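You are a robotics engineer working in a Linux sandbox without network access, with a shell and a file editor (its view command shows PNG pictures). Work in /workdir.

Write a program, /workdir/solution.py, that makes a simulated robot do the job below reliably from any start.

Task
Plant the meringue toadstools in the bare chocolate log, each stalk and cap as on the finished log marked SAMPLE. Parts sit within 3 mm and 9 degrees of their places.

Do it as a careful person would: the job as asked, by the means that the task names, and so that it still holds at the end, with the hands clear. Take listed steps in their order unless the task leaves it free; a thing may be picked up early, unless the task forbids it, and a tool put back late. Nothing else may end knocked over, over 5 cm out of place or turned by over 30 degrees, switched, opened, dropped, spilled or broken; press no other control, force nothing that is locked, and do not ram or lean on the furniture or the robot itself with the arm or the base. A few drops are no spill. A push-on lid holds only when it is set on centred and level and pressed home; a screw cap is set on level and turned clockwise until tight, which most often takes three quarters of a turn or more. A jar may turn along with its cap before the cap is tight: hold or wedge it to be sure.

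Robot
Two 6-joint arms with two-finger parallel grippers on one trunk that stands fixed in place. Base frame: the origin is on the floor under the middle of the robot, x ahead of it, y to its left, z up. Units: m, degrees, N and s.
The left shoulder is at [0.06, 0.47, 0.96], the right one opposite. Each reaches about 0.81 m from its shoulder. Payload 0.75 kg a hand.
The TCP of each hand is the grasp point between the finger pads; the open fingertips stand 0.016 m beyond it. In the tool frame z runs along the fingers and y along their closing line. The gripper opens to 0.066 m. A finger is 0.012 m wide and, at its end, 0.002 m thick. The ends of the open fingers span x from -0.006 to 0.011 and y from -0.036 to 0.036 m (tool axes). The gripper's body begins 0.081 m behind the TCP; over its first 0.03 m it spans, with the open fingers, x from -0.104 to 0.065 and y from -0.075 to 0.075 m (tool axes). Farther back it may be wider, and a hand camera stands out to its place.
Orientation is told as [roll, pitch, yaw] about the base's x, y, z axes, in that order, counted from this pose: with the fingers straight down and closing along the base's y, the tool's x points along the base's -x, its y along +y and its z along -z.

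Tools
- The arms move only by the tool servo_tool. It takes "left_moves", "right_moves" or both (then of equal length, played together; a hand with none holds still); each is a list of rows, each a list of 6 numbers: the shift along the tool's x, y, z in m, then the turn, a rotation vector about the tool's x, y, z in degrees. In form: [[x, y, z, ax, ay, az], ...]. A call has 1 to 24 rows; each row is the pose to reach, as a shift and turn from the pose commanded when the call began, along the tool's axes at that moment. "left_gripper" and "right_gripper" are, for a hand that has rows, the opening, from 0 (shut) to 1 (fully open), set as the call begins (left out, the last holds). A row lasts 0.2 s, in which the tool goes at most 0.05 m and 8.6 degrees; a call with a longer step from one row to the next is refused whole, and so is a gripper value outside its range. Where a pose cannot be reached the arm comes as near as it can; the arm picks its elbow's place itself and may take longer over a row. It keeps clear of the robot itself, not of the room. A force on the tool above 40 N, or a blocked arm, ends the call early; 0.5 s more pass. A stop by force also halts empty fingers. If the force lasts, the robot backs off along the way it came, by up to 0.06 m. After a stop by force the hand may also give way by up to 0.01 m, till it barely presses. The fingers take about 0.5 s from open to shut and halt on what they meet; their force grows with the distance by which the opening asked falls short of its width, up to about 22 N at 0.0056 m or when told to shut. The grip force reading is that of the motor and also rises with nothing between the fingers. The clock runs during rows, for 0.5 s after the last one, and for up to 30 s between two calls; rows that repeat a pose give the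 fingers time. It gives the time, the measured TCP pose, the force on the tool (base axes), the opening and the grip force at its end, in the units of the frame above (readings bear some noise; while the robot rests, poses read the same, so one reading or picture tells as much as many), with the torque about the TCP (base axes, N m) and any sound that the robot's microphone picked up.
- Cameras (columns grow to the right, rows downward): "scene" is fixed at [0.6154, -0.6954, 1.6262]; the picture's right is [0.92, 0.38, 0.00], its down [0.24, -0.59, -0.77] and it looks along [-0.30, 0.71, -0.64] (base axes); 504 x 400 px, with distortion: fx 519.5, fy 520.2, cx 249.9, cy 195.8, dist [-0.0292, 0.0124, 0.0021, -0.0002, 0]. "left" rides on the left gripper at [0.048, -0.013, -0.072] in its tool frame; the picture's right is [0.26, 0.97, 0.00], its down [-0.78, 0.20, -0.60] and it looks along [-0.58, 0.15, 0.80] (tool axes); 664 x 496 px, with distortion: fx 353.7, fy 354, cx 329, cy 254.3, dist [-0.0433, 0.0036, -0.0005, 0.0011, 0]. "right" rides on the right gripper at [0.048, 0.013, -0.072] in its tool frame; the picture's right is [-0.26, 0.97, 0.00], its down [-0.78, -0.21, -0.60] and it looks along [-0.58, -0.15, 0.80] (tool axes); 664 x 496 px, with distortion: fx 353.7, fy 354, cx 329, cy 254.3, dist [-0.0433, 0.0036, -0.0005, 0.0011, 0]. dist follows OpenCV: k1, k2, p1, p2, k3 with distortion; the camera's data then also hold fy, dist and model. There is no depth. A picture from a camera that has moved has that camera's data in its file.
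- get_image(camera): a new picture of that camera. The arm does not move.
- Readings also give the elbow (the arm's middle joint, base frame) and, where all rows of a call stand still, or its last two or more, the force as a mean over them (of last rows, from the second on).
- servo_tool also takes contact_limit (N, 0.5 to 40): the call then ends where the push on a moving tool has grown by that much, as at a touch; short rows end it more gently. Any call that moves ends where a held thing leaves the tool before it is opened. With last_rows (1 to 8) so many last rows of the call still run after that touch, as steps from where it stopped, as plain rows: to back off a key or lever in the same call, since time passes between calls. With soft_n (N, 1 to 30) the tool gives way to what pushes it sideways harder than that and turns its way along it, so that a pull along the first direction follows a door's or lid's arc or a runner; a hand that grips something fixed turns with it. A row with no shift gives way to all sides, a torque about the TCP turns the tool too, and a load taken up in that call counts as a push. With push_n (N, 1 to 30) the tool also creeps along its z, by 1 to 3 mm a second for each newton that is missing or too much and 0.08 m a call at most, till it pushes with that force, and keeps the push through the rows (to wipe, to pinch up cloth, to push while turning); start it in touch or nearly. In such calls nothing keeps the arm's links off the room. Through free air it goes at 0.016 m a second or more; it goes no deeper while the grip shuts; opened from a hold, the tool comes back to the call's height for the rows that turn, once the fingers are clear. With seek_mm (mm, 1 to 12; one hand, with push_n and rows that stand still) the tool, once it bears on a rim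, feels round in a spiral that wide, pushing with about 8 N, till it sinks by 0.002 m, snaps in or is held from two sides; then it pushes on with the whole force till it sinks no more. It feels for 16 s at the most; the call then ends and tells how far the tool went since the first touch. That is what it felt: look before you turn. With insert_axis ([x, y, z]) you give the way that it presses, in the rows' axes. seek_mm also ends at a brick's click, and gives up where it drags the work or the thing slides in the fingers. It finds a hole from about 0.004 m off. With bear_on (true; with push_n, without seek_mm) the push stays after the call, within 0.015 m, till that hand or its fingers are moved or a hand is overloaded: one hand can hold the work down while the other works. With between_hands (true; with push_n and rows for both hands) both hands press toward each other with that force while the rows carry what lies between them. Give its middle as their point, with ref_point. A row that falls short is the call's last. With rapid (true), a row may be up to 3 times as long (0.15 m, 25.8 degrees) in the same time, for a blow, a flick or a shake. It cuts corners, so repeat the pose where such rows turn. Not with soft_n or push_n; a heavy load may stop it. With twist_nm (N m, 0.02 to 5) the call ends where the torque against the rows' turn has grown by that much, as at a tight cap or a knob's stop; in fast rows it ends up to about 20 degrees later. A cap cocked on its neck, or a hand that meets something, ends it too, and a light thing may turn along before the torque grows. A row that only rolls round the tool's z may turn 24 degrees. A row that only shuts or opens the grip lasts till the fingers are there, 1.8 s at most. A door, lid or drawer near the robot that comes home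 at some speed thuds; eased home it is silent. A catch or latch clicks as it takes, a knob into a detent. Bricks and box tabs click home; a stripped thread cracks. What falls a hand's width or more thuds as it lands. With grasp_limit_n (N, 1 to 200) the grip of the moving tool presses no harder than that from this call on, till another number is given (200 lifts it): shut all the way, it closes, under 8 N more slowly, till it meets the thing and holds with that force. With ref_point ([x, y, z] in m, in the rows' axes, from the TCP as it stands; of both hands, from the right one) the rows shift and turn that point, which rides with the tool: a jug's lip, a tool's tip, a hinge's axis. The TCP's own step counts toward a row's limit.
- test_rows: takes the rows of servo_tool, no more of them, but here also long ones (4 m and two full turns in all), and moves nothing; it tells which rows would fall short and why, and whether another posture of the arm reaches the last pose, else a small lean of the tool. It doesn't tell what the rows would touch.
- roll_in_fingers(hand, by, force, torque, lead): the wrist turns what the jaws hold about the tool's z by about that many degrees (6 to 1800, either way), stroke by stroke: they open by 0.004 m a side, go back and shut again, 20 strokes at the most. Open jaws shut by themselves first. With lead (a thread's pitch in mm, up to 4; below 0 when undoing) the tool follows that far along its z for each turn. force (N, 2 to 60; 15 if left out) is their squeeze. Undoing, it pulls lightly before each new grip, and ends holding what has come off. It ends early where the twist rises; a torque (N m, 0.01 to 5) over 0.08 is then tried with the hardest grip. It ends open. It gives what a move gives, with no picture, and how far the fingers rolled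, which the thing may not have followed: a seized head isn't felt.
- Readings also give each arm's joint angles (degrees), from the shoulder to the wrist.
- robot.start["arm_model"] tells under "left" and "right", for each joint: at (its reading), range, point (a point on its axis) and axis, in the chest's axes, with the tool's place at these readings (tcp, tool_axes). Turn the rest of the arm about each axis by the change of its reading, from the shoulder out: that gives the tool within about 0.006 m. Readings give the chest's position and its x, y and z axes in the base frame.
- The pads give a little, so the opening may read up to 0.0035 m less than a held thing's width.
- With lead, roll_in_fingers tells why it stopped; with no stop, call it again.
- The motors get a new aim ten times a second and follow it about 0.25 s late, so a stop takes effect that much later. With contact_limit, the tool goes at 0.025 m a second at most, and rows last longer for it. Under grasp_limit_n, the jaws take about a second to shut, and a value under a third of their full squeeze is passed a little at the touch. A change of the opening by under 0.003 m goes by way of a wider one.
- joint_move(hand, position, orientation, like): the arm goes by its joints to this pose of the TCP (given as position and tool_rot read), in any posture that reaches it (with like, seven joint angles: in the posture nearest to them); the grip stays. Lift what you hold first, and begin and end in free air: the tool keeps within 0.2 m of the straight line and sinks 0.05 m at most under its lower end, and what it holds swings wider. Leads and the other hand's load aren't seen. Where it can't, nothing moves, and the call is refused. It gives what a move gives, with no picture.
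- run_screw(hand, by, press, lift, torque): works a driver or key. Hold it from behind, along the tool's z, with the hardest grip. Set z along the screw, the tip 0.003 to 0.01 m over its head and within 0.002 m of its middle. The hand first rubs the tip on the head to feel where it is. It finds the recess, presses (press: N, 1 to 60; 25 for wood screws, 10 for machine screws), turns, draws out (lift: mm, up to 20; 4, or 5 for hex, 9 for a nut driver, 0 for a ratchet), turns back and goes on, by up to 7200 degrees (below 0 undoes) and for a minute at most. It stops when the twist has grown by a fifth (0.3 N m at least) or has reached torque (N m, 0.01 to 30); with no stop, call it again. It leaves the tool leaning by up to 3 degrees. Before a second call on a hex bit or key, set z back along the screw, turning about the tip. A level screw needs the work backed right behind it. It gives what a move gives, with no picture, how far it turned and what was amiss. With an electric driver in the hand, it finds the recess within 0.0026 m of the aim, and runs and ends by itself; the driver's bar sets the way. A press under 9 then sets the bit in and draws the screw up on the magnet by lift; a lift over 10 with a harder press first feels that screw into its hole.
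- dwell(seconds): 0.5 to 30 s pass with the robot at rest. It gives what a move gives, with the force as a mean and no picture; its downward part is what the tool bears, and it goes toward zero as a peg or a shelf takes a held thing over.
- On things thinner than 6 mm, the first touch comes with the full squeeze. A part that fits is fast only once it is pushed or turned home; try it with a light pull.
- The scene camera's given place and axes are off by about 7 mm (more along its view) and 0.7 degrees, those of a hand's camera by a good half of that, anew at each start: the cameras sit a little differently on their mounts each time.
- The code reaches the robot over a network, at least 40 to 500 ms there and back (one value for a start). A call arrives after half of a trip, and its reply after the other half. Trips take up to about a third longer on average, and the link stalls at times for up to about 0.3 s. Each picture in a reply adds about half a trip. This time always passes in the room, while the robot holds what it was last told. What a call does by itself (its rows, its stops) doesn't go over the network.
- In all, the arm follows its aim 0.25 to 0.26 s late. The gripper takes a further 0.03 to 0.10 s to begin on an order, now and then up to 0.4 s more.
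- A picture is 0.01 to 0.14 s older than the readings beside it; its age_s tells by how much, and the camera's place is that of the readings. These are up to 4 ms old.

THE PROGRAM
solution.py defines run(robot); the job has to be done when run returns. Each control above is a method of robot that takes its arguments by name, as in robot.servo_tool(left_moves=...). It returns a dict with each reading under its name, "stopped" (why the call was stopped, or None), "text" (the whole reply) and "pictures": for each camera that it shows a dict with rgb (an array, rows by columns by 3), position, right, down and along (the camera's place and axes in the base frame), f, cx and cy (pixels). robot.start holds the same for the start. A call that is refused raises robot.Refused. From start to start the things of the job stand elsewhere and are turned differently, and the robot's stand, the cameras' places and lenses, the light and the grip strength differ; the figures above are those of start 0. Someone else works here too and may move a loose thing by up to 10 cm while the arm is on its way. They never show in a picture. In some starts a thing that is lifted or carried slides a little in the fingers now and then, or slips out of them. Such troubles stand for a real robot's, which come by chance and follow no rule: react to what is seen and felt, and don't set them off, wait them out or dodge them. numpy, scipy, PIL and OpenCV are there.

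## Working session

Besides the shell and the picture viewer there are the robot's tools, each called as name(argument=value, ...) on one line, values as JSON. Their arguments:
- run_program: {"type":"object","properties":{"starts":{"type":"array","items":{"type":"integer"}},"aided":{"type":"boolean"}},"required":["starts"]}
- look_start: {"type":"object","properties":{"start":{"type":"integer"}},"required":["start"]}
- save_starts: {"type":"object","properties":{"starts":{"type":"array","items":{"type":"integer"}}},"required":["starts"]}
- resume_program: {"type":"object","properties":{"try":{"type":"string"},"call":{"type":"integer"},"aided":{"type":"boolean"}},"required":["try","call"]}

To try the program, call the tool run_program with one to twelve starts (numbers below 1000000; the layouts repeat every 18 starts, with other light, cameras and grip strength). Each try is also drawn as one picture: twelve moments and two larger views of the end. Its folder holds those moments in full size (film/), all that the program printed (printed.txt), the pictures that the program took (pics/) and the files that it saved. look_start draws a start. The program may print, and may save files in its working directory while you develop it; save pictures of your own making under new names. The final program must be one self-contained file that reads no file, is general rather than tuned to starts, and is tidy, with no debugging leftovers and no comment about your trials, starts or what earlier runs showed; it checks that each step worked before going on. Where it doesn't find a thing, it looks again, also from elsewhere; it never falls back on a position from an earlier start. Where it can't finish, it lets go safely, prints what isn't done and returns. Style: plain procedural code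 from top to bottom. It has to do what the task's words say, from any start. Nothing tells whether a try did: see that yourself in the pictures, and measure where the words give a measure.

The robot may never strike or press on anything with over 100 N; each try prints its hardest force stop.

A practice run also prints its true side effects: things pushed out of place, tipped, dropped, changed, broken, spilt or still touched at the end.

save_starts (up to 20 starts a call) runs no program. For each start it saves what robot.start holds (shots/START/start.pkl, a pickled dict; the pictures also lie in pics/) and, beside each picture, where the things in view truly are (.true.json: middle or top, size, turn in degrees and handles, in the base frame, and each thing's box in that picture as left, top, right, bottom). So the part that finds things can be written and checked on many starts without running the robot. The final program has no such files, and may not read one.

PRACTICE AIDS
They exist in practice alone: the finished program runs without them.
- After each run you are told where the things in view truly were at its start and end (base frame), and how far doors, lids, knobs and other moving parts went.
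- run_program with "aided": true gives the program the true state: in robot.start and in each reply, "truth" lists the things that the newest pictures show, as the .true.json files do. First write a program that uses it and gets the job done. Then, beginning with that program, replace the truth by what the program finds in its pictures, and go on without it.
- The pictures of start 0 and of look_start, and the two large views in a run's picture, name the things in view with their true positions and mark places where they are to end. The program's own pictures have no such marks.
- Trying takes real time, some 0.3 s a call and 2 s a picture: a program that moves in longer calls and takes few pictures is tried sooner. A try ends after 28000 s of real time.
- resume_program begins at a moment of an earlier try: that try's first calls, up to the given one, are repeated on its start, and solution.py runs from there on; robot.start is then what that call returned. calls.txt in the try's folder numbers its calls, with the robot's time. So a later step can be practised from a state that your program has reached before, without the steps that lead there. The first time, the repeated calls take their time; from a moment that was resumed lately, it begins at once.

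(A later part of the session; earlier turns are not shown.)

```bash
cd /workdir; cat parts/35_finger.py parts/40_calib.py parts/42_shapes.py parts/45_tones.py
```

```text
# ---------------------------------------------------------------- outlines

def flattened(view, points):
    local = apply(inverse(view["camera"]), points)
    return (local[:, :2] / np.maximum(local[:, 2:], 0.004)).astype(np.float32)


def silhouette(view, solids, margin=0):
    """Mask of convex solids, each given by its corners, grown by a margin in pixels."""
    mask = np.zeros(view["rgb"].shape[:2], np.uint8)
    for corners in solids:
        if apply(inverse(view["camera"]), corners)[:, 2].max() < 0.01:
            continue
        hull = cv2.convexHull(flattened(view, corners))[:, 0]
        rim = hull[:, None] + np.linspace(0, 1, 12)[:, None] * (np.roll(hull, -1, 0) - hull)[:, None]
        rim = [np.int32(np.clip(distorted(view, rim.reshape(-1, 2)), -2e4, 2e4) * 8)]
        cv2.fillPoly(mask, rim, 1, shift=3)
        if margin:
            cv2.polylines(mask, rim, True, 1, 2 * margin, shift=3)
    return mask


def outline(view, solids, count, cover=()):
    """Points along the joint outline of convex solids, with outward normals square to the line of sight."""
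    flats = [flattened(view, corners) for corners in (*solids, *cover)]
    orders = [cv2.convexHull(flat, returnPoints=False)[:, 0] for flat in flats]
    hulls = [flat[order] for flat, order in zip(flats, orders)]
    spacing = sum(cv2.arcLength(hull, True) for hull in hulls[:len(solids)]) / count + 1e-6
    points, normals = [], []
    for k, corners in enumerate(solids):
        ring, flat = corners[np.r_[orders[k], orders[k][0]]], np.r_[hulls[k], hulls[k][:1]]
        way = np.r_[0, np.cumsum(length(np.diff(flat, axis=0)))]
        place = np.interp(np.arange(spacing / 2, way[-1], spacing), way, np.arange(len(way)))
        side = np.minimum(place.astype(int), len(ring) - 2)
        along = ring[side + 1] - ring[side]
        spots = ring[side] + (place - side)[:, None] * along
        seen = flattened(view, spots)
        free = np.ones(len(spots), bool)
        for hull in hulls[:k] + hulls[k + 1:]:
            sides, offsets = unit(np.roll(hull, -1, 0) - hull), seen[:, None] - hull
            free &= (sides[:, 0] * offsets[..., 1] - sides[:, 1] * offsets[..., 0]).min(1) < -0.002
        points.append(spots[free])
        normals.append(unit(np.cross(along, spots - view["camera"][:3, 3]))[free])
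    return np.vstack(points), np.vstack(normals)


def scan(view, image, points, normals, reach):
    """Profiles of an image across an outline, two samples a pixel; also a pixel's size at each point."""
    size = length(points - view["camera"][:3, 3]) / view["focal"][0]
    steps = np.arange(-2 * reach, 2 * reach + 1) / 2
    pixels = project(view, points[:, None] + (size[:, None] * steps)[..., None] * normals[:, None])
    return sample(image, pixels, np.nan), size


def strongest(strength):
    """Where along each profile the strength peaks, in pixels from the middle, and how high."""
    strength = np.nan_to_num(strength)
    rows, best = np.arange(len(strength)), strength[:, 1:-1].argmax(1) + 1
    before, peak, after = strength[rows, best - 1], strength[rows, best], strength[rows, best + 1]
    between = np.clip(0.5 * (after - before) / np.maximum(2 * peak - before - after, 1e-9), -0.5, 0.5)
    return (best + between - (strength.shape[1] - 1) / 2) / 2, peak


def fit_edges(views, edges, guess, spread, reaches):
    """Move a model from the guess until its outline lies on the pictures' edges.

    edges(view, pose, reach) gives points, normals, the edges' offsets in pixels, their weights and a pixel's size.
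    spread is the guess's uncertainty. Returns the pose, its covariance and the share of the outline that fits.
    """
    estimate, firmness = guess, np.linalg.inv(spread) if spread.ndim == 2 else np.diag(spread ** -2.0)
    for reach in reaches:
        points, normals, offsets, weights, size = map(np.concatenate, zip(*[edges(v, estimate, reach) for v in views]))
        slope = np.c_[normals, np.cross(points - estimate[:3, 3], normals)] / size[:, None]
        moved, step = gap(guess, estimate), np.zeros(6)
        for scale in np.geomspace(reach / 2, max(0.6, reach / 6), 4):
            trust = weights / (1 + ((offsets - slope @ step) / scale) ** 2) ** 2 / (1.5 * scale) ** 2
            normal = slope.T @ (slope * trust[:, None]) + firmness
            step = np.linalg.solve(normal, slope.T @ (trust * offsets) - firmness @ moved)
        estimate = nudged(estimate, step)
    fitting = weights * (np.abs(offsets - slope @ step) < 1.3)
    return estimate, np.linalg.inv(normal), fitting.sum() / max(len(fitting), 10)


# ---------------------------------------------------------------- fingers

# A finger's wedge and its root in the tool frame (mm), y counted outward from half the opening.
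FINGER = [np.array([(8.3, 0, 16), (8.3, 2.3, 16), (-1.4, 0, 15.9), (-1.4, 2.3, 15.9),
                    (19.4, 5.2, -38.4), (19.4, 25, -38.4), (-21.4, 5.4, -40), (-21.4, 25, -40)]) / 1000,
          np.array([(x, y, z) for x, z in ((19.4, -38.4), (25.5, -44), (27.5, -50), (26.5, -58), (21, -75), (-27, -75), (-21.4, -40))
                    for y in (1.3 - z / 10, 25.5)]) / 1000]


def fingers(tool, opening):
    """Both wedges, then both roots."""
    return [apply(tool, (piece + [0, opening / 2, 0]) * [1, side, 1]) for piece in FINGER for side in (1, -1)]


def finger_mask(view, margin):
    tool = view["camera"] @ view["arm"]["tool_in_camera"]
    return silhouette(view, fingers(tool, view["opening"]), margin)


def calibrate_fingers(arm, views):
    """Find the open fingers in the hand's own pictures, which tells how the camera sits on its mount."""
    view = dict(views[0], camera=np.eye(4))
    grey = np.mean([v["rgb"].mean(2) for v in views], 0).astype(np.float32)
    grey /= np.median(grey)

    def rim(tool):
        pieces = fingers(tool, view["opening"])
        points, normals = outline(view, pieces[:2], 300, pieces[2:])
        near = apply(inverse(tool), points)[:, 2] > -0.025
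        return points[near], normals[near]

    def edges(_, tool, reach):
        points, normals = rim(tool)
        profile, size = scan(view, grey, points, normals, reach)
        offsets, peak = strongest(ndimage.gaussian_filter1d(profile, 1.5, order=1))
        return points, normals, offsets, np.clip(peak / 0.03, 0, 1), size

    points, normals = rim(arm["tool_in_camera"])
    shifts = np.mgrid[-12:13:1.5, -12:13:1.5, -18:19:2.0].reshape(3, -1).T / 1000
    outside, inside = (sample(grey, project(view, points + shifts[:, None] + d * normals), 0.5) for d in (0.0015, -0.0015))
    guess = shifted(arm["tool_in_camera"], shifts[np.clip(outside - inside, -0.3, 0.3).sum(1).argmax()])
    arm["tool_in_camera"], _, share = fit_edges([view], edges, guess, np.r_[[0.003] * 3, [0.004] * 3], (8, 4, 3))
    arm["errors"][6:12] = gap(np.eye(4), inverse(arm["tool_in_camera"] @ arm["mount"]))
    return share > 0.6


# ---------------------------------------------------------------- self-calibration

ERROR_SPREAD = np.r_[np.radians([0.7, 0.7, 0.7, 2.5, 2.5, 2.5]), [0.001] * 3, np.radians([0.3] * 3), np.radians([1.5] * 2)]
VIEW_SPREAD = np.r_[[0.0004] * 3, np.radians([0.05] * 3)]


def features(view):
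    if "features" not in view:
        green = view["rgb"][..., 1] / np.percentile(view["rgb"][..., 1], 98)
        grey = np.clip(235 * green ** 0.6, 0, 255).astype(np.uint8)
        free = 1 - finger_mask(view, margin=8)
        spots, words = cv2.SIFT_create(2000, contrastThreshold=0.012).detectAndCompute(grey, free)
        pixels = np.array([s.pt for s in spots]) - 0.25
        view["features"] = rays(view, pixels), np.sqrt(words / words.sum(1, keepdims=True))
    return view["features"]


def matches(a, b):
    (rays_a, words_a), (rays_b, words_b) = features(a), features(b)
    likeness = words_a @ words_b.T
    rows, best, back = np.arange(len(words_a)), likeness.argmax(1), likeness.argmax(0)
    first = 1 - likeness[rows, best]
    likeness[rows, best] = 0
    keep = (first < 0.64 * (1 - likeness.max(1))) & (back[best] == rows)
    i, j = rows[keep], best[keep]
    if len(i) >= 20:
        fits = cv2.findEssentialMat(rays_a[i, :2], rays_b[j, :2], np.eye(3), cv2.RANSAC, 0.999, 0.003, 300)[1]
        if fits is not None and fits.sum() >= 15:
            return i[fits[:, 0] > 0], j[fits[:, 0] > 0]
    return i[:0], j[:0]


def tracks(views):
    """Sightings of common points: which view, which point, and the ray."""
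    firsts = np.cumsum([0] + [len(features(v)[0]) for v in views])
    links = [np.zeros((0, 2), int)]
    for a, view in enumerate(views):
        for b in range(a):
            if view["camera"][:3, 2] @ views[b]["camera"][:3, 2] > 0.3:
                i, j = matches(view, views[b])
                links.append(np.c_[i + firsts[a], j + firsts[b]])
    links = np.vstack(links)
    graph = sparse.coo_matrix((np.ones(len(links)), links.T), shape=(firsts[-1],) * 2)
    label = connected_components(graph, directed=False)[1]
    seer = np.repeat(np.arange(len(views)), np.diff(firsts))
    seers = np.bincount(np.unique(np.c_[label, seer], axis=0)[:, 0])
    keep = ((seers >= 2) & (seers >= 0.75 * np.bincount(label)))[label]
    return seer[keep], np.unique(label[keep], return_inverse=True)[1], np.vstack([features(v)[0] for v in views])[keep]


def block_rows(blocks, columns, width):
    """Sparse matrix whose k-th pair of rows holds blocks[k] in block column columns[k]."""
    shape = (2 * len(blocks), width * blocks.shape[2])
    return sparse.bsr_matrix((blocks, columns, np.arange(len(blocks) + 1)), shape=shape).tocsr()


def calibrate(arms, views):
    """Bundle adjustment of both arms' errors on the views; returns the points that were seen well."""
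    seer, point, ray = tracks(views)
    count, points_count = len(views), point.max() + 1
    cameras = np.array([v["camera"] for v in views])
    ways = unit(np.einsum("nij,nj->ni", cameras[seer, :3, :3], ray))
    ranges = np.where(ways[:, 2] < -0.15, 0.28 / np.maximum(-ways[:, 2], 0.15), 1.5)
    points = np.zeros((points_count, 3))
    np.add.at(points, point, cameras[seer, :3, 3] + ranges[:, None] * ways)
    points /= np.bincount(point)[:, None]

    coupling = np.c_[np.zeros((6 * count, 28)), np.eye(6 * count)]
    for k, view in enumerate(views):
        arm, first = view["arm"], 14 * HANDS.index(view["arm"]["hand"])
        here = true_camera(arm, view["q"])
        for e, change in enumerate(np.eye(14) * 1e-4):
            coupling[6 * k:6 * k + 6, first + e] = gap(here, true_camera(arm, view["q"], arm["errors"] + change)) / 1e-4
    stiffness = 1 / np.r_[ERROR_SPREAD, ERROR_SPREAD, np.tile(VIEW_SPREAD, count)] ** 2
    state = expected = np.r_[arms["left"]["errors"], arms["right"]["errors"], np.zeros(6 * count)]

    for stage, scale in enumerate([30] * 4 + [12] * 4 + [5] * 4 + [2] * 4 + [0.8] * 8):
        for k, hand in enumerate(HANDS):
            arms[hand]["errors"] = state[14 * k:14 * k + 14].copy()
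        for view, offset in zip(views, state[28:].reshape(-1, 6)):
            view["camera"] = nudged(true_camera(view["arm"], view["q"]), offset)
        cameras = np.array([v["camera"] for v in views])[seer]
        reach = points[point] - cameras[:, :3, 3]
        local = np.einsum("nji,nj->ni", cameras[:, :3, :3], reach)
        depth = np.maximum(local[:, 2:], 0.03)
        focal = views[0]["focal"][0]
        miss = focal * (local[:, :2] / depth - ray[:, :2])
        weight = (local[:, 2] > 0.03) / np.hypot(1, length(miss) / scale) / max(0.5, scale / 3)
        slope = np.concatenate([np.broadcast_to(np.eye(2), (len(ray), 2, 2)), -(local[:, :2] / depth)[..., None]], 2)
        by_point = (focal * weight / depth[:, 0])[:, None, None] * slope @ cameras[:, :3, :3].transpose(0, 2, 1)
        by_camera = block_rows(np.concatenate([-by_point, by_point @ cross_matrix(reach)], 2), seer, count)
        normal = np.zeros((points_count, 3, 3))
        np.add.at(normal, point, by_point.transpose(0, 2, 1) @ by_point)
        spread = np.linalg.inv(normal + np.eye(3) * (10 + 1e-6 * np.trace(normal, axis1=1, axis2=2))[:, None, None])
        solve_points = sparse.bsr_matrix((spread, np.arange(points_count), np.arange(points_count + 1))).tocsr()
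        by_point = block_rows(by_point, point, points_count)
        residual, mixed = (miss * weight[:, None]).ravel(), by_camera.T @ by_point
        reduced = (by_camera.T @ by_camera - mixed @ solve_points @ mixed.T).toarray()
        pull = by_camera.T @ residual - mixed @ (solve_points @ (by_point.T @ residual))
        step = -np.linalg.solve(coupling.T @ reduced @ coupling + np.diag(stiffness),
                                coupling.T @ pull + stiffness * (state - expected))
        state = state + step
        points -= (solve_points @ (by_point.T @ residual + mixed.T @ (coupling @ step))).reshape(-1, 3)

    good = length(miss) < 1.2
    print("calibration: %.0f%% of %d sightings fit, views off the model by %.1f mm"
          % (100 * good.mean(), len(good), 1000 * length(state[28:].reshape(-1, 6)[:, :3]).mean()))
    sure = (np.bincount(point, good) >= 3) & (np.trace(spread, axis1=1, axis2=2) < 0.004 ** 2)
    return points[sure]


# ---------------------------------------------------------------- shapes

STALKS = {"short": 0.036, "tall": 0.050}                        # heights
CAPS = {"yellow": 0.0176, "brown": 0.0196, "red": 0.0216}       # radii
CAP_HEIGHT, STALK_RADIUS = 0.0185, 0.009


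def lathe(profile):
    angles = np.linspace(0, 2 * np.pi, 28, endpoint=False)
    return np.array([(r * np.cos(a), r * np.sin(a), z) for r, z in profile for a in angles]) / 1000


def stalk_shape(h):
    return [lathe([(7.7, 0), (9, 1.4), (9, 12), (8.4, h / 2), (6.8, h - 12), (5.2, h - 9.8)]),
            lathe([(5.2, h - 10), (5.2, h - 3), (3, h)])]


def cap_shape(r):
    return [lathe([(r - 1.5, 0.3), (r, 2)] + [(r * np.cos(a), 7.5 + 11 * np.sin(a)) for a in np.linspace(0, 1.45, 8)])]


# Convex pieces of each kind of part, standing on the origin with z up.
SHAPES = {kind: stalk_shape(1000 * h) for kind, h in STALKS.items()} | {kind: cap_shape(1000 * r) for kind, r in CAPS.items()}


# ---------------------------------------------------------------- colours

def raw_tones(view):
    """Red and blue against green, and green itself, as logarithms; NaN on the fingers."""
    red, green, blue = cv2.split(np.log(cv2.GaussianBlur(view["rgb"].astype(np.float32), (0, 0), 0.8) + 2))
    result = cv2.merge([red - green, blue - green, green])
    result[finger_mask(view, margin=3) > 0] = np.nan
    return result


def learn_wood(arm, views):
    """The table fills most of what the survey shows; its hue is this camera's reference for all colours."""
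    seen = np.vstack([raw_tones(view)[:200:4, ::4].reshape(-1, 3) for view in views])
    seen = seen[np.isfinite(seen[:, 0])]
    arm["wood"] = np.median(seen[seen[:, 2] > np.median(seen[:, 2]) - 0.3], 0)
    for _ in range(5):
        arm["wood"] = np.median(seen[length((seen - arm["wood"])[:, :2]) < 0.05], 0)


def tones(view):
    """Redness, blueness and brightness compared with the table's wood."""
    if "tones" not in view:
        result = raw_tones(view) - view["arm"]["wood"]
        upper = result[:300:4, ::4].reshape(-1, 3)
        wood = upper[(length(upper[:, :2]) < 0.035) & (upper[:, 2] > -0.5), 2]
        result[..., 2] -= np.percentile(wood, 65) if len(wood) > 200 else 0.1
        view["tones"] = result
    return view["tones"]


def ramp(value, zero, one):
    return np.clip((value - zero) / (one - zero), 0, 1)


def likeness(view, stuff):
    """How much each pixel looks like that stuff, from 0 to 1."""
    stuff = "meringue" if stuff in STALKS else stuff
    if stuff not in view:
        red, blue, light = cv2.split(tones(view))
        if stuff == "pale":
            result = ramp(blue, 0.02, 0.07) * ramp(red, -0.01, -0.045) * ramp(light, -0.7, -0.4)
        elif stuff == "meringue":
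            cool = ramp(blue - 0.07 * np.maximum(light, 0), 0.122, 0.147)
            result = likeness(view, "pale") * (1 - (0.3 + 0.55 * view.get("marble", 0)) * cool)
        elif stuff == "red":
            result = ramp(red, 0.22, 0.5) * ramp(blue, -0.15, -0.03)
        elif stuff == "brown":
            result = ramp(red, 0.12, 0.23) * ramp(red, 0.5, 0.4) * ramp(blue, -0.04, -0.16) * ramp(light, -1.2, -0.9)
        elif stuff == "yellow":
            result = ramp(blue, -0.12, -0.4) * ramp(red, 0.22, 0.14) * ramp(red, -0.12, -0.04)
        elif stuff == "moss":
            result = ramp(red, 0.05, -0.25) * ramp(blue, 0.0, -0.2)
        elif stuff == "wood":
            result = ramp(np.hypot(red, blue), 0.08, 0.04) * ramp(light, -0.6, -0.4)
        else:
            result = ramp(light, -0.25, -0.6)
        if stuff in CAPS:
            flecks = cv2.getStructuringElement(cv2.MORPH_ELLIPSE, (7, 7))
            result = np.where(np.isnan(result), np.nan, cv2.morphologyEx(np.nan_to_num(result), cv2.MORPH_CLOSE, flecks))
        view[stuff] = result.astype(np.float32)
    return view[stuff]


def edge_strength(view, points, normals, reach):
    """How sharply the colour changes across an outline, favouring its middle; also a pixel's size."""
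    if "plain" not in view:
        view["plain"] = np.where(np.isnan(tones(view)), np.nan, view["rgb"]).astype(np.float32)
    colours, size = scan(view, view["plain"], points, normals, reach)
    slope = ndimage.gaussian_filter1d(colours, 1.5, axis=1, order=1) / (colours.mean(2, keepdims=True) / 2 + 70)
    strength = np.sqrt((slope ** 2).sum(2) + 24 * slope.var(2))
    return np.sqrt(strength) * np.exp(-0.3 * np.linspace(-1, 1, strength.shape[1]) ** 2), size


def stuff_edges(view, stuff, points, normals, reach):
    """Edges across an outline that have that stuff on their inner side and not on the outer one."""
    strength, size = edge_strength(view, points, normals, reach)
    inner = scan(view, likeness(view, "pale" if stuff in STALKS else stuff), points - 2.5 * size[:, None] * normals, normals, reach)[0]
    outer = scan(view, likeness(view, stuff), points + 2.5 * size[:, None] * normals, normals, reach)[0]
    strength *= (0.1 + inner) * (1 - 0.7 * np.nan_to_num(outer))
    offsets, peak = strongest(strength)
    seen = np.isfinite(strength[:, strength.shape[1] // 2])
    return points[seen], normals[seen], offsets[seen], ramp(peak, 0.04, 0.13)[seen], size[seen]


def from_above(views, stuff, grid, farthest=0.45):
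    """What each view shows of that stuff at the grid's points; NaN where it does not see them."""
    layers = [sample(likeness(view, stuff), project(view, grid), np.nan) for view in views]
    return np.array([np.where(length(grid - view["camera"][:3, 3]) < farthest, layer, np.nan)
                     for view, layer in zip(views, layers)])


def mean_seen(values, axis=0, damping=0.01):
    return np.nansum(values, axis) / (np.isfinite(values).sum(axis) + damping)
```

```bash
cd /workdir; cat parts/50_logs.py parts/55_parts.py parts/60_plan.py
```

```text
# ---------------------------------------------------------------- logs and board

PLATE, BOARD, LOG = (0.28, 0.11, 0.003), (0.36, 0.125, 0.008), (0.25, 0.076, 0.035)
HOLES = np.array([(0.096 - 0.048 * k, 0.008 * (-1) ** k, LOG[2]) for k in range(5)])
HOLE_RADIUS, HOLE_DEPTH, SOCKET_DEPTH = 0.01025, 0.012, 0.009
CELL = 0.004
TABLE = np.stack(np.meshgrid(np.arange(0.16, 0.78, CELL), np.arange(-0.62, 0.74, CELL), [0.0], indexing="ij"), -1)[:, :, 0]


def block(size, where):
    corners = np.mgrid[-1:2:2, -1:2:2, 0:3:2].reshape(3, -1).T * size / 2
    return apply(where, corners)


def upright(place, yaw=0.0):
    return pose(turn([0, 0, yaw]), place)


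def table_level(points):
    """A first idea of the table's height: most of the well-seen points lie on or just above it."""
    heights = points[(points[:, 0] > 0.25) & (points[:, 0] < 0.7), 2]
    return np.percentile(heights, 15) - 0.005


def find_slabs(views, stuff, size, level, count):
    """Rough poses of the flat rectangles of that stuff that lie on the table."""
    inner = mean_seen(from_above(views, stuff, TABLE + level * UP))
    outer = mean_seen(from_above(views, "wood", TABLE + level * UP))
    offsets = np.stack(np.meshgrid(*[np.arange(-55, 56) * CELL] * 2, indexing="ij"), -1)
    yaws, scores = np.radians(np.arange(0, 180, 3)), []
    for yaw in yaws:
        beyond = (np.abs(offsets @ turn([0, 0, yaw])[:2, :2]) - np.array(size[:2]) / 2).max(2)
        inside, ring = 1.0 * (beyond < 0), 1.0 * (beyond >= 0) * (beyond < 0.016)
        scores.append(cv2.filter2D(inner - outer, -1, inside / inside.sum(), borderType=cv2.BORDER_CONSTANT)
                      + cv2.filter2D(outer - inner, -1, ring / ring.sum(), borderType=cv2.BORDER_CONSTANT))
    best, score, found = np.argmax(scores, 0), np.max(scores, 0), []
    while len(found) < count and score.max() > 0.8:
        cell = np.unravel_index(score.argmax(), score.shape)
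        found.append(upright(TABLE[cell] + level * UP, yaws[best[cell]]))
        score[(np.abs(apply(inverse(found[-1]), TABLE)[..., :2]) < 0.8 * np.array(size[:2])).all(2)] = 0
    return found


def fit_slab(views, stuff, size, guess, spread=0.005, load=None):
    def edges(view, where, reach):
        cover = [block(load, where)] if load else []
        return stuff_edges(view, stuff, *outline(view, [block(size, where)], 120, cover), reach)

    near = [view for view in views if length(view["camera"][:3, 3] - guess[:3, 3]) < 0.5]
    return fit_edges(near, edges, guess, np.r_[[spread] * 3, 0.002, 0.002, 10 * spread], (16, 10, 6, 4, 3))


def facing(views, log):
    """The log's pose or its half turn, whichever has the holes where the pictures show them."""
    disc = np.array([(r * np.cos(a), r * np.sin(a), 0) for r in (0.003, 0.007) for a in np.arange(8) * np.pi / 4])
    options = [log, log @ upright([0, 0, 0], np.pi)]
    light = [np.nanmean([sample(tones(view)[..., 2].copy(), project(view, apply(option, HOLES[:, None] + disc)), np.nan)
                         for view in views if (view["camera"][2, 3] - log[2, 3]) > 0.5 * length(view["camera"][:3, 3] - log[:3, 3])])
             for option in options]
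    return options[np.argmin(light)]


def rim_edges(view, log, holes, reach):
    angles = np.linspace(0, 2 * np.pi, 28, endpoint=False)
    spokes = np.c_[np.cos(angles), np.sin(angles), 0 * angles]
    points = apply(log, (HOLES[holes][:, None] + HOLE_RADIUS * spokes).reshape(-1, 3))
    along = np.tile(np.cross(spokes, UP), (len(holes), 1)) @ log[:3, :3].T
    normals = unit(np.cross(along, points - view["camera"][:3, 3]))
    strength, size = edge_strength(view, points, normals, reach)
    offsets, peak = strongest(strength)
    seen = np.isfinite(strength[:, strength.shape[1] // 2])
    return points[seen], normals[seen], offsets[seen], ramp(peak, 0.04, 0.12)[seen], size[seen]


def fit_log(views, guess, holes, spread):
    """The log's pose from its plate's outline and the rims of these empty holes."""
    def edges(view, where, reach):
        found = [stuff_edges(view, "dark", *outline(view, [block(PLATE, where)], 150, [block(LOG, where)]), reach)]
        if holes:
            found.append(rim_edges(view, where, holes, min(reach, 5)))
        return [np.concatenate(column) for column in zip(*found)]

    return fit_edges(views, edges, guess, spread, (14, 8, 5, 3))


# ---------------------------------------------------------------- parts

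def solids(kind, where):
    return [apply(where, piece) for piece in SHAPES[kind]]


def middle(kind, where):
    return apply(where, UP * STALKS.get(kind, CAP_HEIGHT) / 2)


def seeing(views, place, count=5):
    """The nearest views that show the place clear of the fingers."""
    clear = [view for view in views if length(view["camera"][:3, 3] - place) < 0.5
             and np.isfinite(sample(tones(view), project(view, place[None]), np.nan)).all()]
    return sorted(clear, key=lambda view: length(view["camera"][:3, 3] - place))[:count]


def shift_grid(reach, step, heights=(0.0,)):
    steps = np.arange(-round(reach / step), round(reach / step) + 1) * step
    return np.stack(np.meshgrid(steps, steps, heights), -1).reshape(-1, 3)


def best_match(views, kind, guess, shifts=np.zeros((1, 3)), floor=-np.inf, band=0.0025):
    """The shift of the guess whose outline best parts the part's colour from its surroundings: contrast and pose."""
    contrasts = [np.zeros((len(shifts), 0))]
    for view in views:
        points, normals = outline(view, solids(kind, guess), 30)
        points, normals = points[points[:, 2] > floor], normals[points[:, 2] > floor]
        if len(points):
            deep, inner, outer = (sample(likeness(view, kind), project(view, points + shifts[:, None] + d * normals), np.nan)
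                                  for d in (-0.005, -0.002, band))
            contrasts.append((deep + inner) / 2 - outer)
    score = mean_seen(np.hstack(contrasts), 1, damping=8)
    return score.max(), shifted(guess, shifts[score.argmax()])


def fit_part(views, kind, guess, spread, floor=-np.inf):
    def edges(view, where, reach):
        points, normals = outline(view, solids(kind, where), 80)
        return stuff_edges(view, kind, points[points[:, 2] > floor], normals[points[:, 2] > floor], reach)

    nearest = min(length(view["camera"][:3, 3] - guess[:3, 3]) for view in views)
    return fit_edges(views, edges, guess, spread, (int(np.clip(1.5 / nearest, 6, 14)), 6, 4, 3))


def resting_poses(kind, spot):
    """Ways in which a part may rest with its middle over the spot."""
    poses = [upright(spot)]
    if kind in STALKS:
        for yaw in np.radians(np.arange(0, 360, 15)):
            lying = pose(turn([0, 0, yaw]) @ turn([0, np.radians(93), 0]))
            poses.append(shifted(lying, spot + 0.008 * UP - middle(kind, lying)))
    return poses


def find_parts(views, kinds, level, known=()):
    """Parts of these kinds (all stalks or one colour of cap) on the table or the board, apart from the known ones."""
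    layer = mean_seen(from_above(views, kinds[0], TABLE + (level + 0.012) * UP), damping=0.4)
    blobs = ndimage.gaussian_filter(layer, 1) - ndimage.gaussian_filter(layer, 7)
    peaks = np.argwhere((blobs == ndimage.maximum_filter(blobs, 5)) & (blobs > 0.17) & (TABLE[..., 0] < 0.7))
    found = []
    for cell in sorted(map(tuple, peaks), key=lambda cell: -blobs[cell])[:24]:
        spot = TABLE[cell] + level * UP
        near = seeing(views, spot + 0.012 * UP, 4)
        if not near or any(distance_to(part, spot + 0.012 * UP) < 0.004 for part in (*known, *found)):
            continue
        best = max((part_at(near, kind, spot) for kind in kinds), key=lambda part: part["score"])
        if best["score"] > 1.25 and all(distance_to(part, middle(best["kind"], best["pose"])) > 0.003 for part in (*known, *found)):
            found.append(best)
    return found


def part_at(views, kind, spot):
    """The best fit of that kind of part resting near the spot; a true one scores about 1.3 to 2."""
    shifts = shift_grid(0.012, 0.004, (0, BOARD[2]))
    rough = [best_match(views, kind, guess, shifts, band=0.0035) for guess in resting_poses(kind, spot)]
    best = {"kind": kind, "pose": rough[0][1], "score": 0}
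    for _, guess in sorted(rough, key=lambda match: -match[0])[:4]:
        contrast, guess = best_match(views, kind, guess, shift_grid(0.006, 0.002, (-0.002, 0, 0.002)))
        if contrast > 0.3:
            where, _, share = fit_part(views, kind, guess, np.r_[0.004, 0.004, 0.003, [0.15] * 3])
            score = share + best_match(views, kind, where)[0]
            if score > best["score"]:
                best.update(pose=where, score=score)
    return best


def distance_to(part, points):
    """About how far the points lie outside the part."""
    kind, local = part["kind"], apply(inverse(part["pose"]), points)
    height, side, along = STALKS.get(kind, CAP_HEIGHT), length(local[..., :2]), local[..., 2]
    if kind in STALKS:
        side = side - np.interp(along, [0.012, height - 0.012, height], [STALK_RADIUS, 0.0075, 0.005])
    else:
        side = side - CAPS[kind] * np.interp(along, [0.008, 0.013, height], [1, 0.9, 0.45])
    return box_distance(np.stack([side, np.abs(along - height / 2) - height / 2], -1))


def box_distance(beyond):
    return length(np.maximum(beyond, 0)) + np.minimum(beyond.max(-1), 0)


def cap_seat(stalk):
    """Where a cap sits in its stalk's frame."""
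    return upright(UP * (STALKS[stalk] - SOCKET_DEPTH))


def stalk_seat(hole):
    """Where a stalk stands in the log's frame."""
    return upright(HOLES[hole] - HOLE_DEPTH * UP)


def read_toadstools(views, log):
    """For each hole of the log the stalk and cap that the pictures show best: contrast, stalk, cap."""
    return [max((best_match(seeing(views, apply(seat, 0.01 * UP), 6), cap, seat, shift_grid(0.002, 0.002))[0], stalk, cap)
                for stalk in STALKS for cap in CAPS for seat in [log @ stalk_seat(hole) @ cap_seat(stalk)])
            for hole in range(len(HOLES))]


# ---------------------------------------------------------------- room for the hand

def lattice(low, high, step):
    axes = [np.linspace(a, b, int((b - a) / step) + 2) for a, b in zip(low, high)]
    return np.stack(np.meshgrid(*axes), -1).reshape(-1, 3)


# Points all over the gripper's rail, its two camera housings and the wrist, and over one finger.
BODY = np.vstack([lattice((-0.027, -0.076, -0.106), (0.024, 0.076, -0.08), 0.018),
                  lattice((0.04, -0.024, -0.092), (0.066, 0.024, -0.068), 0.016),
                  lattice((-0.105, -0.028, -0.135), (-0.05, 0.028, -0.098), 0.02),
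                  lattice((-0.035, -0.028, -0.22), (0.028, 0.028, -0.115), 0.03)])
FINGER_POINTS = np.vstack([FINGER[0][:4] + s * (FINGER[0][4:] - FINGER[0][:4]) for s in np.linspace(0, 1, 10) ** 1.3] + [FINGER[1]])


def hand_points(opening):
    finger = FINGER_POINTS + [0, opening / 2, 0]
    return np.vstack([finger, finger * [1, -1, 1], BODY])


def standing(job):
    """Everything small that the hand could knock over."""
    planted = [{"kind": kind, "pose": job["log"] @ seat} for slot in job["slots"] for kind, seat in slot["planted"]]
    return job["parts"] + planted + job["samples"]


def room(job, points, skip=None):
    """The points' distances from the table, board and logs, and from the small things on them."""
    firm, frail = points[..., 2] - job["level"], np.full(points.shape[:-1], 0.1)
    slabs = [(size, job[log]) for log in ("log", "sample") for size in (PLATE, LOG)] + [(BOARD, b) for b in job["boards"]]
    for size, where in slabs:
        firm = np.minimum(firm, box_distance(np.abs(apply(inverse(where), points) - size[2] / 2 * UP) - np.array(size) / 2))
    for part in standing(job):
        near = length(points - part["pose"][:3, 3]) < 0.1
        if part is not skip and near.any():
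            frail[near] = np.minimum(frail[near], distance_to(part, points[near]))
    return firm, frail


def table_cells(points):
    cells = np.round((points[..., :2] - TABLE[0, 0, :2]) / CELL).astype(int)
    return tuple(np.moveaxis(np.clip(cells, 0, np.array(TABLE.shape[:2]) - 1), -1, 0))


# ---------------------------------------------------------------- choosing grips

HEADINGS = np.array([upright([0, 0, 0], a) for a in np.radians(np.arange(0, 360, 10))])
LOWEST_TIP = {"short": 0.0145, "tall": 0.02} | dict.fromkeys(CAPS, 0.0022)     # over the part's base
PAD = np.array([0.0032, 0, 0.016])                                              # middle of the fingertips


def width_of(kind):
    return 2 * CAPS.get(kind, STALK_RADIUS)


def grip_pose(kind, tilt, depth):
    """The tool in a part's frame: the fingers tilted from its axis and reaching past it by the depth."""
    axes, pad = hand_axes(0, tilt), PAD - depth * UP
    lowest = ((FINGER[0][:4] - pad) @ axes[2]).min()
    return pose(axes, UP * (LOWEST_TIP[kind] - lowest) - axes @ pad)


def grips_for(part):
    """Grips that suit the way the part rests, each with a cost."""
    kind = part["kind"]
    if kind in STALKS and lean(part["pose"]) > 45:
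        return [(grip_pose(kind, tilt, 0.0038), 0.5) for tilt in (-45, -40, -35, -30, -25, 35, 40, 45, 50, 55, 60, 65)]
    return [(grip_pose(kind, tilt, 0.002 if kind in CAPS else 0.007), ((tilt - 15) / 35) ** 2) for tilt in range(0, 61, 5)]


def squared(where):
    """The same part's pose, turned about its axis so that its y axis is level."""
    axis = where[:3, 2]
    level = unit(np.cross(UP, axis)) if abs(axis[2]) < 0.999 else unit(np.cross(axis, [1, 0, 0]))
    return pose(np.c_[np.cross(level, axis), level, axis], where[:3, 3])


def best_tool(job, arm, where, grip, opening, skip=None):
    """The easiest tool pose that has this grip on a part at that pose: its cost and the pose."""
    tools = squared(where) @ HEADINGS @ grip
    raised = tools + np.outer([0, 0, 0.025, 0], [0, 0, 0, 1])
    q, usable = rough_posture(arm, tools)
    cost = 4 * ramp(stretch(arm, raised), 0.55, STRETCH) ** 2 + (q[:, 3] / 1.5) ** 2 + (q[:, 5] / 2) ** 2 + ramp(q[:, 4], 0.6, 0.3)
    cost[~(usable & rough_posture(arm, raised)[1])] = np.inf
    hand = hand_points(opening)
    doubt = np.interp(hand[:, 2], [-0.08, 0.016], [0.005, 0])
    best = (np.inf, None)
    for k in np.argsort(cost):
        if not cost[k] < best[0]:
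            break
        points = apply(tools[k], hand) + np.array([0, 0.012, 0.025])[:, None, None] * UP
        firm, frail = (distance - doubt for distance in room(job, points, skip))
        if firm.min() > 0.0008 and frail.min() > 0.0015:
            crowding = (4 * np.exp(-frail.min() / 0.005) + 2 * np.exp(-firm[:, hand[:, 2] < -0.02].min() / 0.005)
                        + 3 * job["clutter"][table_cells(points[0, -len(BODY):])].any())
            best = min(best, (cost[k] + crowding, tools[k]), key=lambda option: option[0])
    return best


def plan_move(job, part, target):
    """The easiest way for one hand to take the part to the target pose, or None."""
    width, plans = width_of(part["kind"]), []
    for arm in job["arms"].values():
        for grip, cost in grips_for(part):
            cost += best_tool(job, arm, target, grip, width + 0.008, part)[0]
            for play, pinch in ((0.014, 0), (0.008, 1)):
                taking, tool = best_tool(job, arm, part["pose"], grip, width + play, part) if np.isfinite(cost) else (np.inf, None)
                if tool is not None:
                    plans.append({"cost": cost + taking + pinch, "part": part, "target": target, "arm": arm,
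                                  "grip": grip, "tool": tool, "opening": width + play})
    return min(plans, key=lambda plan: plan["cost"], default=None)
```

```bash
cd /workdir; cat parts/70_survey.py parts/75_scene.py parts/80_handle.py; cat rec.py data.py mont.py an9.py
```

```text
# ---------------------------------------------------------------- survey

# For the left hand, mirrored for the right: x, y, z, heading, tilt.
SURVEY = [(0.26, 0.44, 1.16, 10, -8), (0.42, 0.44, 1.13, 0, 0), (0.40, 0.38, 1.14, -85, 0), (0.44, 0.28, 1.09, -10, 22),
          (0.42, 0.20, 1.12, -35, 5), (0.34, 0.18, 1.12, 45, 0), (0.25, 0.16, 1.15, 0, -5), (0.30, 0.08, 1.08, -50, 22),
          (0.40, 0.12, 1.12, -85, 15), (0.47, 0.12, 1.08, -40, 36)]
PARKING = (0.27, 0.52, 1.17, 0, 0)


def station(arm, x, y, z, heading, tilt):
    side = np.sign(arm["shoulder"][1])
    return within_reach(arm, pose(hand_axes(side * heading, tilt), [x, side * y, z]))


def sweep(robot, arm, goal):
    return follow(robot, arm, sweep_to(arm, arm["q"], posture_for(arm, goal)))


def survey(robot, arms):
    views = []
    sweep(robot, arms["right"], station(arms["right"], *PARKING))
    for arm in arms.values():
        for place in SURVEY:
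            sweep(robot, arm, station(arm, *place))
            views.append(take_view(robot, arm))
        sweep(robot, arm, station(arm, *PARKING))
        calibrate_fingers(arm, views[-len(SURVEY):])
        learn_wood(arm, views[-len(SURVEY):])
    return views


def mark_marble(job, view):
    view["marble"] = silhouette(view, [block(BOARD, board) for board in job["boards"]], margin=4)
    return view


def look(job, arm):
    return mark_marble(job, take_view(job["robot"], arm))


def map_table(job, views):
    """Where the table is bare, and where things stand that are no part of the job."""
    known = [block(size, job[log]) for log in ("log", "sample") for size in (PLATE, LOG)]
    known += [block(BOARD, board) for board in job["boards"]] + [s for part in standing(job) for s in solids(part["kind"], part["pose"])]
    grid = TABLE + job["level"] * UP
    wood = from_above(views, "wood", grid, 0.6)
    for view, layer in zip(views, wood):
        layer[sample(silhouette(view, known, margin=8), project(view, grid)) > 0] = np.nan
    job["bare"] = mean_seen(wood) > 0.6
    foreign = np.isfinite(wood).any(0) & ~(wood > 0.4).any(0) & (TABLE[..., 0] > 0.4)
    job["clutter"] = ndimage.binary_dilation(ndimage.binary_opening(foreign, iterations=2), iterations=3)


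def read_scene(job, views, level):
    """Find both logs, the board and the loose parts, and read what the sample shows; False if the logs aren't found."""
    logs = [fit_slab(views, "dark", PLATE, guess, load=LOG)[0] for guess in find_slabs(views, "dark", PLATE, level, 2)]
    if len(logs) < 2:
        return False
    job["level"] = np.mean([log[2, 3] for log in logs])
    job["boards"] = [fit_slab(views, "pale", BOARD, guess)[0] for guess in find_slabs(views, "pale", BOARD, job["level"], 1)]
    for view in views:
        mark_marble(job, view)
    readings = [(read_toadstools(views, log @ upright([0, 0, 0], yaw)), k, yaw) for k, log in enumerate(logs) for yaw in (0, np.pi)]
    toadstools, k, yaw = max(readings, key=lambda reading: sum(contrast for contrast, _, _ in reading[0]))
    job["sample"], job["log"] = logs[k] @ upright([0, 0, 0], yaw), facing(views, logs[1 - k])
    job["slots"] = [{"hole": hole, "stalk": stalk, "cap": cap, "planted": []} for hole, (_, stalk, cap) in enumerate(toadstools)]
    job["samples"] = []
    for slot in job["slots"]:
        seat = job["sample"] @ stalk_seat(slot["hole"])
        job["samples"] += [{"kind": slot["stalk"], "pose": seat}, {"kind": slot["cap"], "pose": seat @ cap_seat(slot["stalk"])}]
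    print("sample:", ", ".join("%s cap on %s stalk (%.2f)" % (cap, stalk, contrast) for contrast, stalk, cap in toadstools))
    job["parts"] = [part for kinds in (list(STALKS), *([cap] for cap in CAPS)) for part in find_parts(views, kinds, job["level"])]
    map_table(job, views)
    return min(toadstools)[0] > 0.25


# ---------------------------------------------------------------- moving the hands

def set_opening(job, arm, opening, **options):
    options[arm["hand"] + "_gripper"] = float(np.clip(opening / FULL_OPENING, 0, 1))
    send(job["robot"], arm, [arm["aim"]] * 5, **options)


def at_height(arm, tool, height):
    return within_reach(arm, shifted(tool, max(height - tool[2, 3], 0) * UP))


def route(job, arm, goal, load):
    """Motor angles up, across and down to the goal, no higher than the things on the way demand."""
    points = np.vstack([hand_points(arm["opening"]), *load])
    for height in job["level"] + np.array([0.09, 0.115, 0.14, 0.17, 0.2]):
        rise = line_to(arm, arm["q"], at_height(arm, true_tool(arm), height), 0.025)
        above = posture_for(arm, at_height(arm, goal, height))
        across = sweep_to(arm, rise[-1], above)
        passed = np.array([apply(true_tool(arm, q), points) for q in across])
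        over_clutter = job["clutter"][table_cells(passed[:, :len(FINGER_POINTS)])].any()
        if min(distance.min() for distance in room(job, passed)) > 0.02 and not (over_clutter and height < job["level"] + 0.14):
            break
    return rise + across + line_to(arm, above, goal, 0.025)


def travel(job, arm, goal, load=()):
    """Take one hand to a pose in free air, the other one parked; load is the held part's solids in the tool frame."""
    for other in job["arms"].values():
        if other is not arm:
            park(job, other)
    arm["parked"] = False
    return follow(job["robot"], arm, route(job, arm, within_reach(arm, goal), load))


def park(job, arm):
    if not arm.get("parked", True):
        follow(job["robot"], arm, route(job, arm, station(arm, *PARKING), ()))
        arm["parked"] = True


def glide(job, arm, goal, step=0.008, **options):
    return follow(job["robot"], arm, line_to(arm, arm["q"], goal, step), **options)


def hover_over(job, tool, rise):
    """The tool pose raised by that much, and at least so far that the fingertips clear a standing stalk."""
    return shifted(tool, max(rise, job["level"] + 0.075 - apply(tool, PAD)[2]) * UP)


# ---------------------------------------------------------------- picking and placing

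def refit(views, kind, guess, reach, spread, floor=-np.inf):
    """A part's pose near the guess, and a score as in part_at."""
    guess_found = best_match(views, kind, guess, shift_grid(reach, 0.0015), floor)[1]
    where, _, share = fit_part(views, kind, guess_found, spread, floor)
    return where, share + best_match(views, kind, where, floor=floor)[0]


def in_hand(view, kind, held):
    """The held part's pose in the tool frame, given where it last was there, and a score as in part_at."""
    own = dict(view, camera=inverse(view["arm"]["tool_in_camera"]), marble=0)
    pinch = PAD - 0.005 * UP
    lever = np.eye(6)
    lever[:3, 3:] = -cross_matrix(held[:3, 3] - pinch)
    spread = lever @ np.diag(np.r_[0.0015, 0.0005, 0.0015, 0.03, 0.06, 0.03] ** 2) @ lever.T
    where, _, share = fit_part([own], kind, held, spread)
    return where, share + best_match([own], kind, where)[0]


def pick(job, plan):
    """Take up the planned part; returns its pose in the tool frame, or None."""
    robot, arm, part = job["robot"], plan["arm"], plan["part"]
    kind, views = part["kind"], []
    travel(job, arm, hover_over(job, plan["tool"], 0.05))
    set_opening(job, arm, plan["opening"])
    tool = plan["tool"]
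    for rise in (0.018, 0.004):
        views.append(look(job, arm))
        where, score = refit(views, kind, part["pose"], 0.006, np.r_[0.003, 0.003, 0.0015, [0.03] * 3])
        print("  seen", kind, gap(part["pose"], where) * [1e3, 1e3, 1e3, 57, 57, 57], round(score, 2))
        if score < 1.1:
            return None
        tool = shifted(tool, middle(kind, where) - middle(kind, part["pose"]))
        part["pose"] = where
        glide(job, arm, shifted(tool, rise * UP))
    settle(robot, arm, tool, 0.0008, 0.0008)
    print("  at grip", gap(true_tool(arm), tool) * [1e3, 1e3, 1e3, 57, 57, 57])
    held = inverse(true_tool(arm)) @ part["pose"]
    held[1, 3] -= (held @ np.r_[0, 0, LOWEST_TIP[kind] + 0.003, 1])[1]
    set_opening(job, arm, 0, grasp_limit_n=GRIP_FORCE)
    set_opening(job, arm, 0)
    print("  width", arm["opening"])
    job["parts"] = [other for other in job["parts"] if other is not part]
    glide(job, arm, shifted(true_tool(arm), 0.03 * UP))
    found, score = in_hand(look(job, arm), kind, held)
    print("  held", gap(held, found) * [1e3, 1e3, 1e3, 57, 57, 57], round(score, 2), arm["opening"])
    return found


GRIP_FORCE = 12


def plant(job, arm, slot, kind, held):
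    robot = job["robot"]
    seat = stalk_seat(slot["hole"]) if kind in STALKS else slot["planted"][0][1] @ cap_seat(slot["stalk"])
    depth = HOLE_DEPTH if kind in STALKS else SOCKET_DEPTH
    target = upright(apply(job["log"], seat[:3, 3]))
    cost, tool = best_tool(job, arm, target, inverse(held), width_of(kind) + 0.008)
    travel(job, arm, shifted(tool, (depth + 0.03) * UP), solids(kind, held))
    views, log = [], job["log"]
    for rise in (0.012, 0.004):
        view = look(job, arm)
        found, score = in_hand(view, kind, held)
        print("  held", gap(held, found) * [1e3, 1e3, 1e3, 57, 57, 57], round(score, 2), arm["opening"])
        held = found
        views.append(hidden(view, solids(kind, true_tool(arm) @ held)))
        log, _, share = fit_log(views, job["log"], [s["hole"] for s in job["slots"] if not s["planted"]], np.r_[[0.002] * 3, 0.004, 0.004, 0.008])
        place = apply(log, seat[:3, 3])
        print("  log", (place - apply(job["log"], seat[:3, 3])) * 1000, round(share, 2))
        if kind in CAPS:
            stalk, score = refit(views, slot["stalk"], log @ slot["planted"][0][1], 0.003, np.r_[0.0015, 0.0015, 0.0007, [0.02] * 3], apply(log, HOLES[0])[2] + 0.001)
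            print("  stalk", (apply(stalk, cap_seat(slot["stalk"])[:3, 3]) - place) * 1000, round(score, 2), lean(stalk))
            place = apply(stalk, cap_seat(slot["stalk"])[:3, 3])
        axes = swing((tool @ held)[:3, 2], UP) @ tool[:3, :3]
        tool = pose(axes, place - axes @ held[:3, 3])
        glide(job, arm, shifted(tool, (depth + rise) * UP))
    settle(robot, arm, shifted(tool, (depth + 0.003) * UP), 0.0005, 0.0015)
    print("  above", gap(true_tool(arm), tool) * [1e3, 1e3, 1e3, 57, 57, 57], arm["force"])
    glide(job, arm, shifted(tool, (depth - 0.004) * UP), 0.004)
    print("  mouth", gap(true_tool(arm), tool) * [1e3, 1e3, 1e3, 57, 57, 57], arm["force"])
    glide(job, arm, shifted(tool, 0.001 * UP), 0.004)
    print("  down", gap(true_tool(arm), tool) * [1e3, 1e3, 1e3, 57, 57, 57], arm["force"])
    found, score = in_hand(look(job, arm), kind, held)
    print("  held", gap(held, found) * [1e3, 1e3, 1e3, 57, 57, 57], round(score, 2), arm["opening"])
    set_opening(job, arm, width_of(kind) + 0.008)
    glide(job, arm, shifted(true_tool(arm), 0.04 * UP))
    view = look(job, arm)
    floor = apply(log, HOLES[0])[2] + 0.001
    where, score = refit([view], kind, upright(place), 0.003, np.r_[0.0015, 0.0015, 0.0015, [0.05] * 3], floor)
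    print("  left", gap(upright(place), where) * [1e3, 1e3, 1e3, 57, 57, 57], round(score, 2))
    slot["planted"].append((kind, seat))


def hidden(view, covers):
    """The view with whatever these solids cover left out."""
    result = {key: view[key] for key in ("arm", "q", "camera", "opening", "rgb", "focal", "centre", "dist", "marble")}
    result["tones"] = np.where(silhouette(view, covers, margin=4)[..., None] > 0, np.nan, tones(view)).astype(np.float32)
    return result


def target_of(job, slot, kind):
    return job["log"] @ stalk_seat(slot["hole"]) @ (cap_seat(slot["stalk"]) if kind in CAPS else np.eye(4))


"""dev only: records calls; replays them."""
import pickle,copy,glob,numpy as np
from PIL import Image
class Rec:
    def __init__(s,robot):
        s.r=robot;s.start=robot.start;s.Refused=robot.Refused;s.log=[('start',{},s.strip(robot.start))];s.last=robot.start
    def strip(s,r):
        r=dict(r);r['pictures']={k:{a:b for a,b in v.items() if a!='rgb'} for k,v in r.get('pictures',{}).items()};return r
    def __getattr__(s,n):
        def f(**kw):
            try: r=getattr(s.r,n)(**kw)
            except s.r.Refused as e:
                s.log.append((n,kw,{'refused':str(e)}));raise
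            s.log.append((n,kw,s.strip(r)));s.last=r;return r
        return f
    def save(s): pickle.dump(s.log,open('log.pkl','wb'))
def load(run):
    L=pickle.load(open(run+'/log.pkl','rb'))
    files={c:sorted(glob.glob(f'{run}/pics/*_{c}.png'),key=lambda f:int(f.split('/')[-1].split('_')[0])) for c in('left','right','scene')}
    for n,kw,r in L:
        for c,p in r.get('pictures',{}).items(): p['file']=files[c].pop(0)
    return L
def withrgb(r):
    r=dict(r);r['pictures']={c:dict(p,rgb=np.array(Image.open(p['file']).convert('RGB'))) for c,p in r.get('pictures',{}).items()};return r
class End(BaseException):pass
class Replay:
    class Refused(Exception):pass
    def __init__(s,run):
        s.L=load(run);s.i=1;s.start=withrgb(s.L[0][2]);s.last=s.start
    def __getattr__(s,n):
        def f(**kw):
            if s.i>=len(s.L): raise End('end of log')
            m,k,r=s.L[s.i]
            if m!=n or (n=='get_image' and k!=kw): raise End(f'diverged at call {s.i}: {n} vs {m}')
            s.i+=1
            if 'refused' in r: raise s.Refused(r['refused'])
            s.last=withrgb(r);return s.last
        return f
import pickle,glob,re,numpy as np
from dev import *
np.set_printoptions(precision=2,suppress=True,linewidth=200)
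def truths():
    T={};s=None
    for l in open('/workdir/truths.txt'):
        if l.startswith('=='): s=int(l.split()[1]);T[s]=[]
        elif l.strip():
            m=re.match(r'\s*(.*?)\s+(\[.*?\]) (\[.*?\]) (\S+) (\S+)',l); T[s].append(dict(name=m[1],centre=np.array(eval(m[2])),size=eval(m[3]),yaw=float(m[4]),tilt=float(m[5])))
    return T
def surveys():
    for f in sorted(glob.glob('/workdir/runs/*/survey.pkl')):
        yield (f.split('/')[-2],)+pickle.load(open(f,'rb'))
def get(name):
    return pickle.load(open(glob.glob(f'/workdir/runs/{name}/survey.pkl')[0],'rb'))
def parts_of(T):
    out=[]
    for o in T:
        if 'toadstool cap' in o['name'] or 'stalk' in o['name']:
            if not any(length(np.array(o['centre'])-p['centre'])<.01 for p in out): out.append(dict(o,centre=np.array(o['centre']),kind=o['name'].split()[0]))
    return out
def draw(v,kind,where,half=60,scale=2.5,extra=()):
    im=v['rgb'].copy(); c=project(v,middle(kind,where)); M=np.array([[scale,0,scale*(half-c[0])],[0,scale,scale*(half-c[1])]])
    im=cv2.warpAffine(im,M,(int(2*half*scale),)*2,flags=cv2.INTER_CUBIC)
    for (k,w),col in zip([(kind,where),*extra],[(0,0,255),(0,200,0),(255,0,255),(0,255,255)]):
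        for p in project(v,outline(v,solids(k,w),60)[0]): cv2.circle(im,tuple(np.int32(np.round(M@np.r_[p,1]))),1,col,-1)
    return im
import sys
from PIL import Image, ImageDraw
def mont(files,out,cols=2,scale=1.0,crop=None):
    ims=[Image.open(f).convert('RGB') if isinstance(f,str) else Image.fromarray(f) for f in files]
    if crop: ims=[i.crop(crop) for i in ims]
    ims=[i.resize((int(i.width*scale),int(i.height*scale)),Image.LANCZOS) for i in ims]
    w=max(i.width for i in ims);h=max(i.height for i in ims)
    W=Image.new('RGB',(w*cols,h*((len(ims)+cols-1)//cols)))
    for k,i in enumerate(ims):
        W.paste(i,((k%cols)*w,(k//cols)*h))
        ImageDraw.Draw(W).text(((k%cols)*w+3,(k//cols)*h+2),files[k].split('/')[-1] if isinstance(files[k],str) else str(k),fill=(0,255,0))
    W.save(out)
if __name__=='__main__':
    mont(sys.argv[4:],sys.argv[1],int(sys.argv[2]),float(sys.argv[3]))
from data import *; import time
for f in sorted(glob.glob('v/job_*')):
    job=pickle.load(open(f,'rb')); print(f); t=time.time()
    for group in ('short','tall','cshort','ctall'):
        wanted=[(s,s['stalk'] if group[0]!='c' else s['cap']) for s in job['slots'] if group.endswith(s['stalk'])]
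        while wanted:
            plans=[(plan_move(job,p,target_of(job,s,k)),s,k,p) for s,k in wanted for p in job['parts'] if p['kind']==k]
            ok=[x for x in plans if x[0]]
            if ok:
                pl,s,k,p=min(ok,key=lambda x:x[0]['cost']); print('  %s%d %s %.1f lean%.0f t%.0f o%.0f'%(k,s['hole'],pl['arm']['hand'][0],pl['cost'],lean(p['pose']),np.degrees(np.arctan2(pl['grip'][0,2],-pl['grip'][2,2])),pl['opening']*1000),end=';')
            else: _,s,k,p=plans[0]; print('  NONE',k,s['hole'],p['pose'][:3,3],round(lean(p['pose'])),end=';')
            s['planted'].append((k,inverse(job['log'])@target_of(job,s,k))); job['parts']=[o for o in job['parts'] if o is not p]; wanted=[w for w in wanted if w[0] is not s]
    print('\n',time.time()-t)
```

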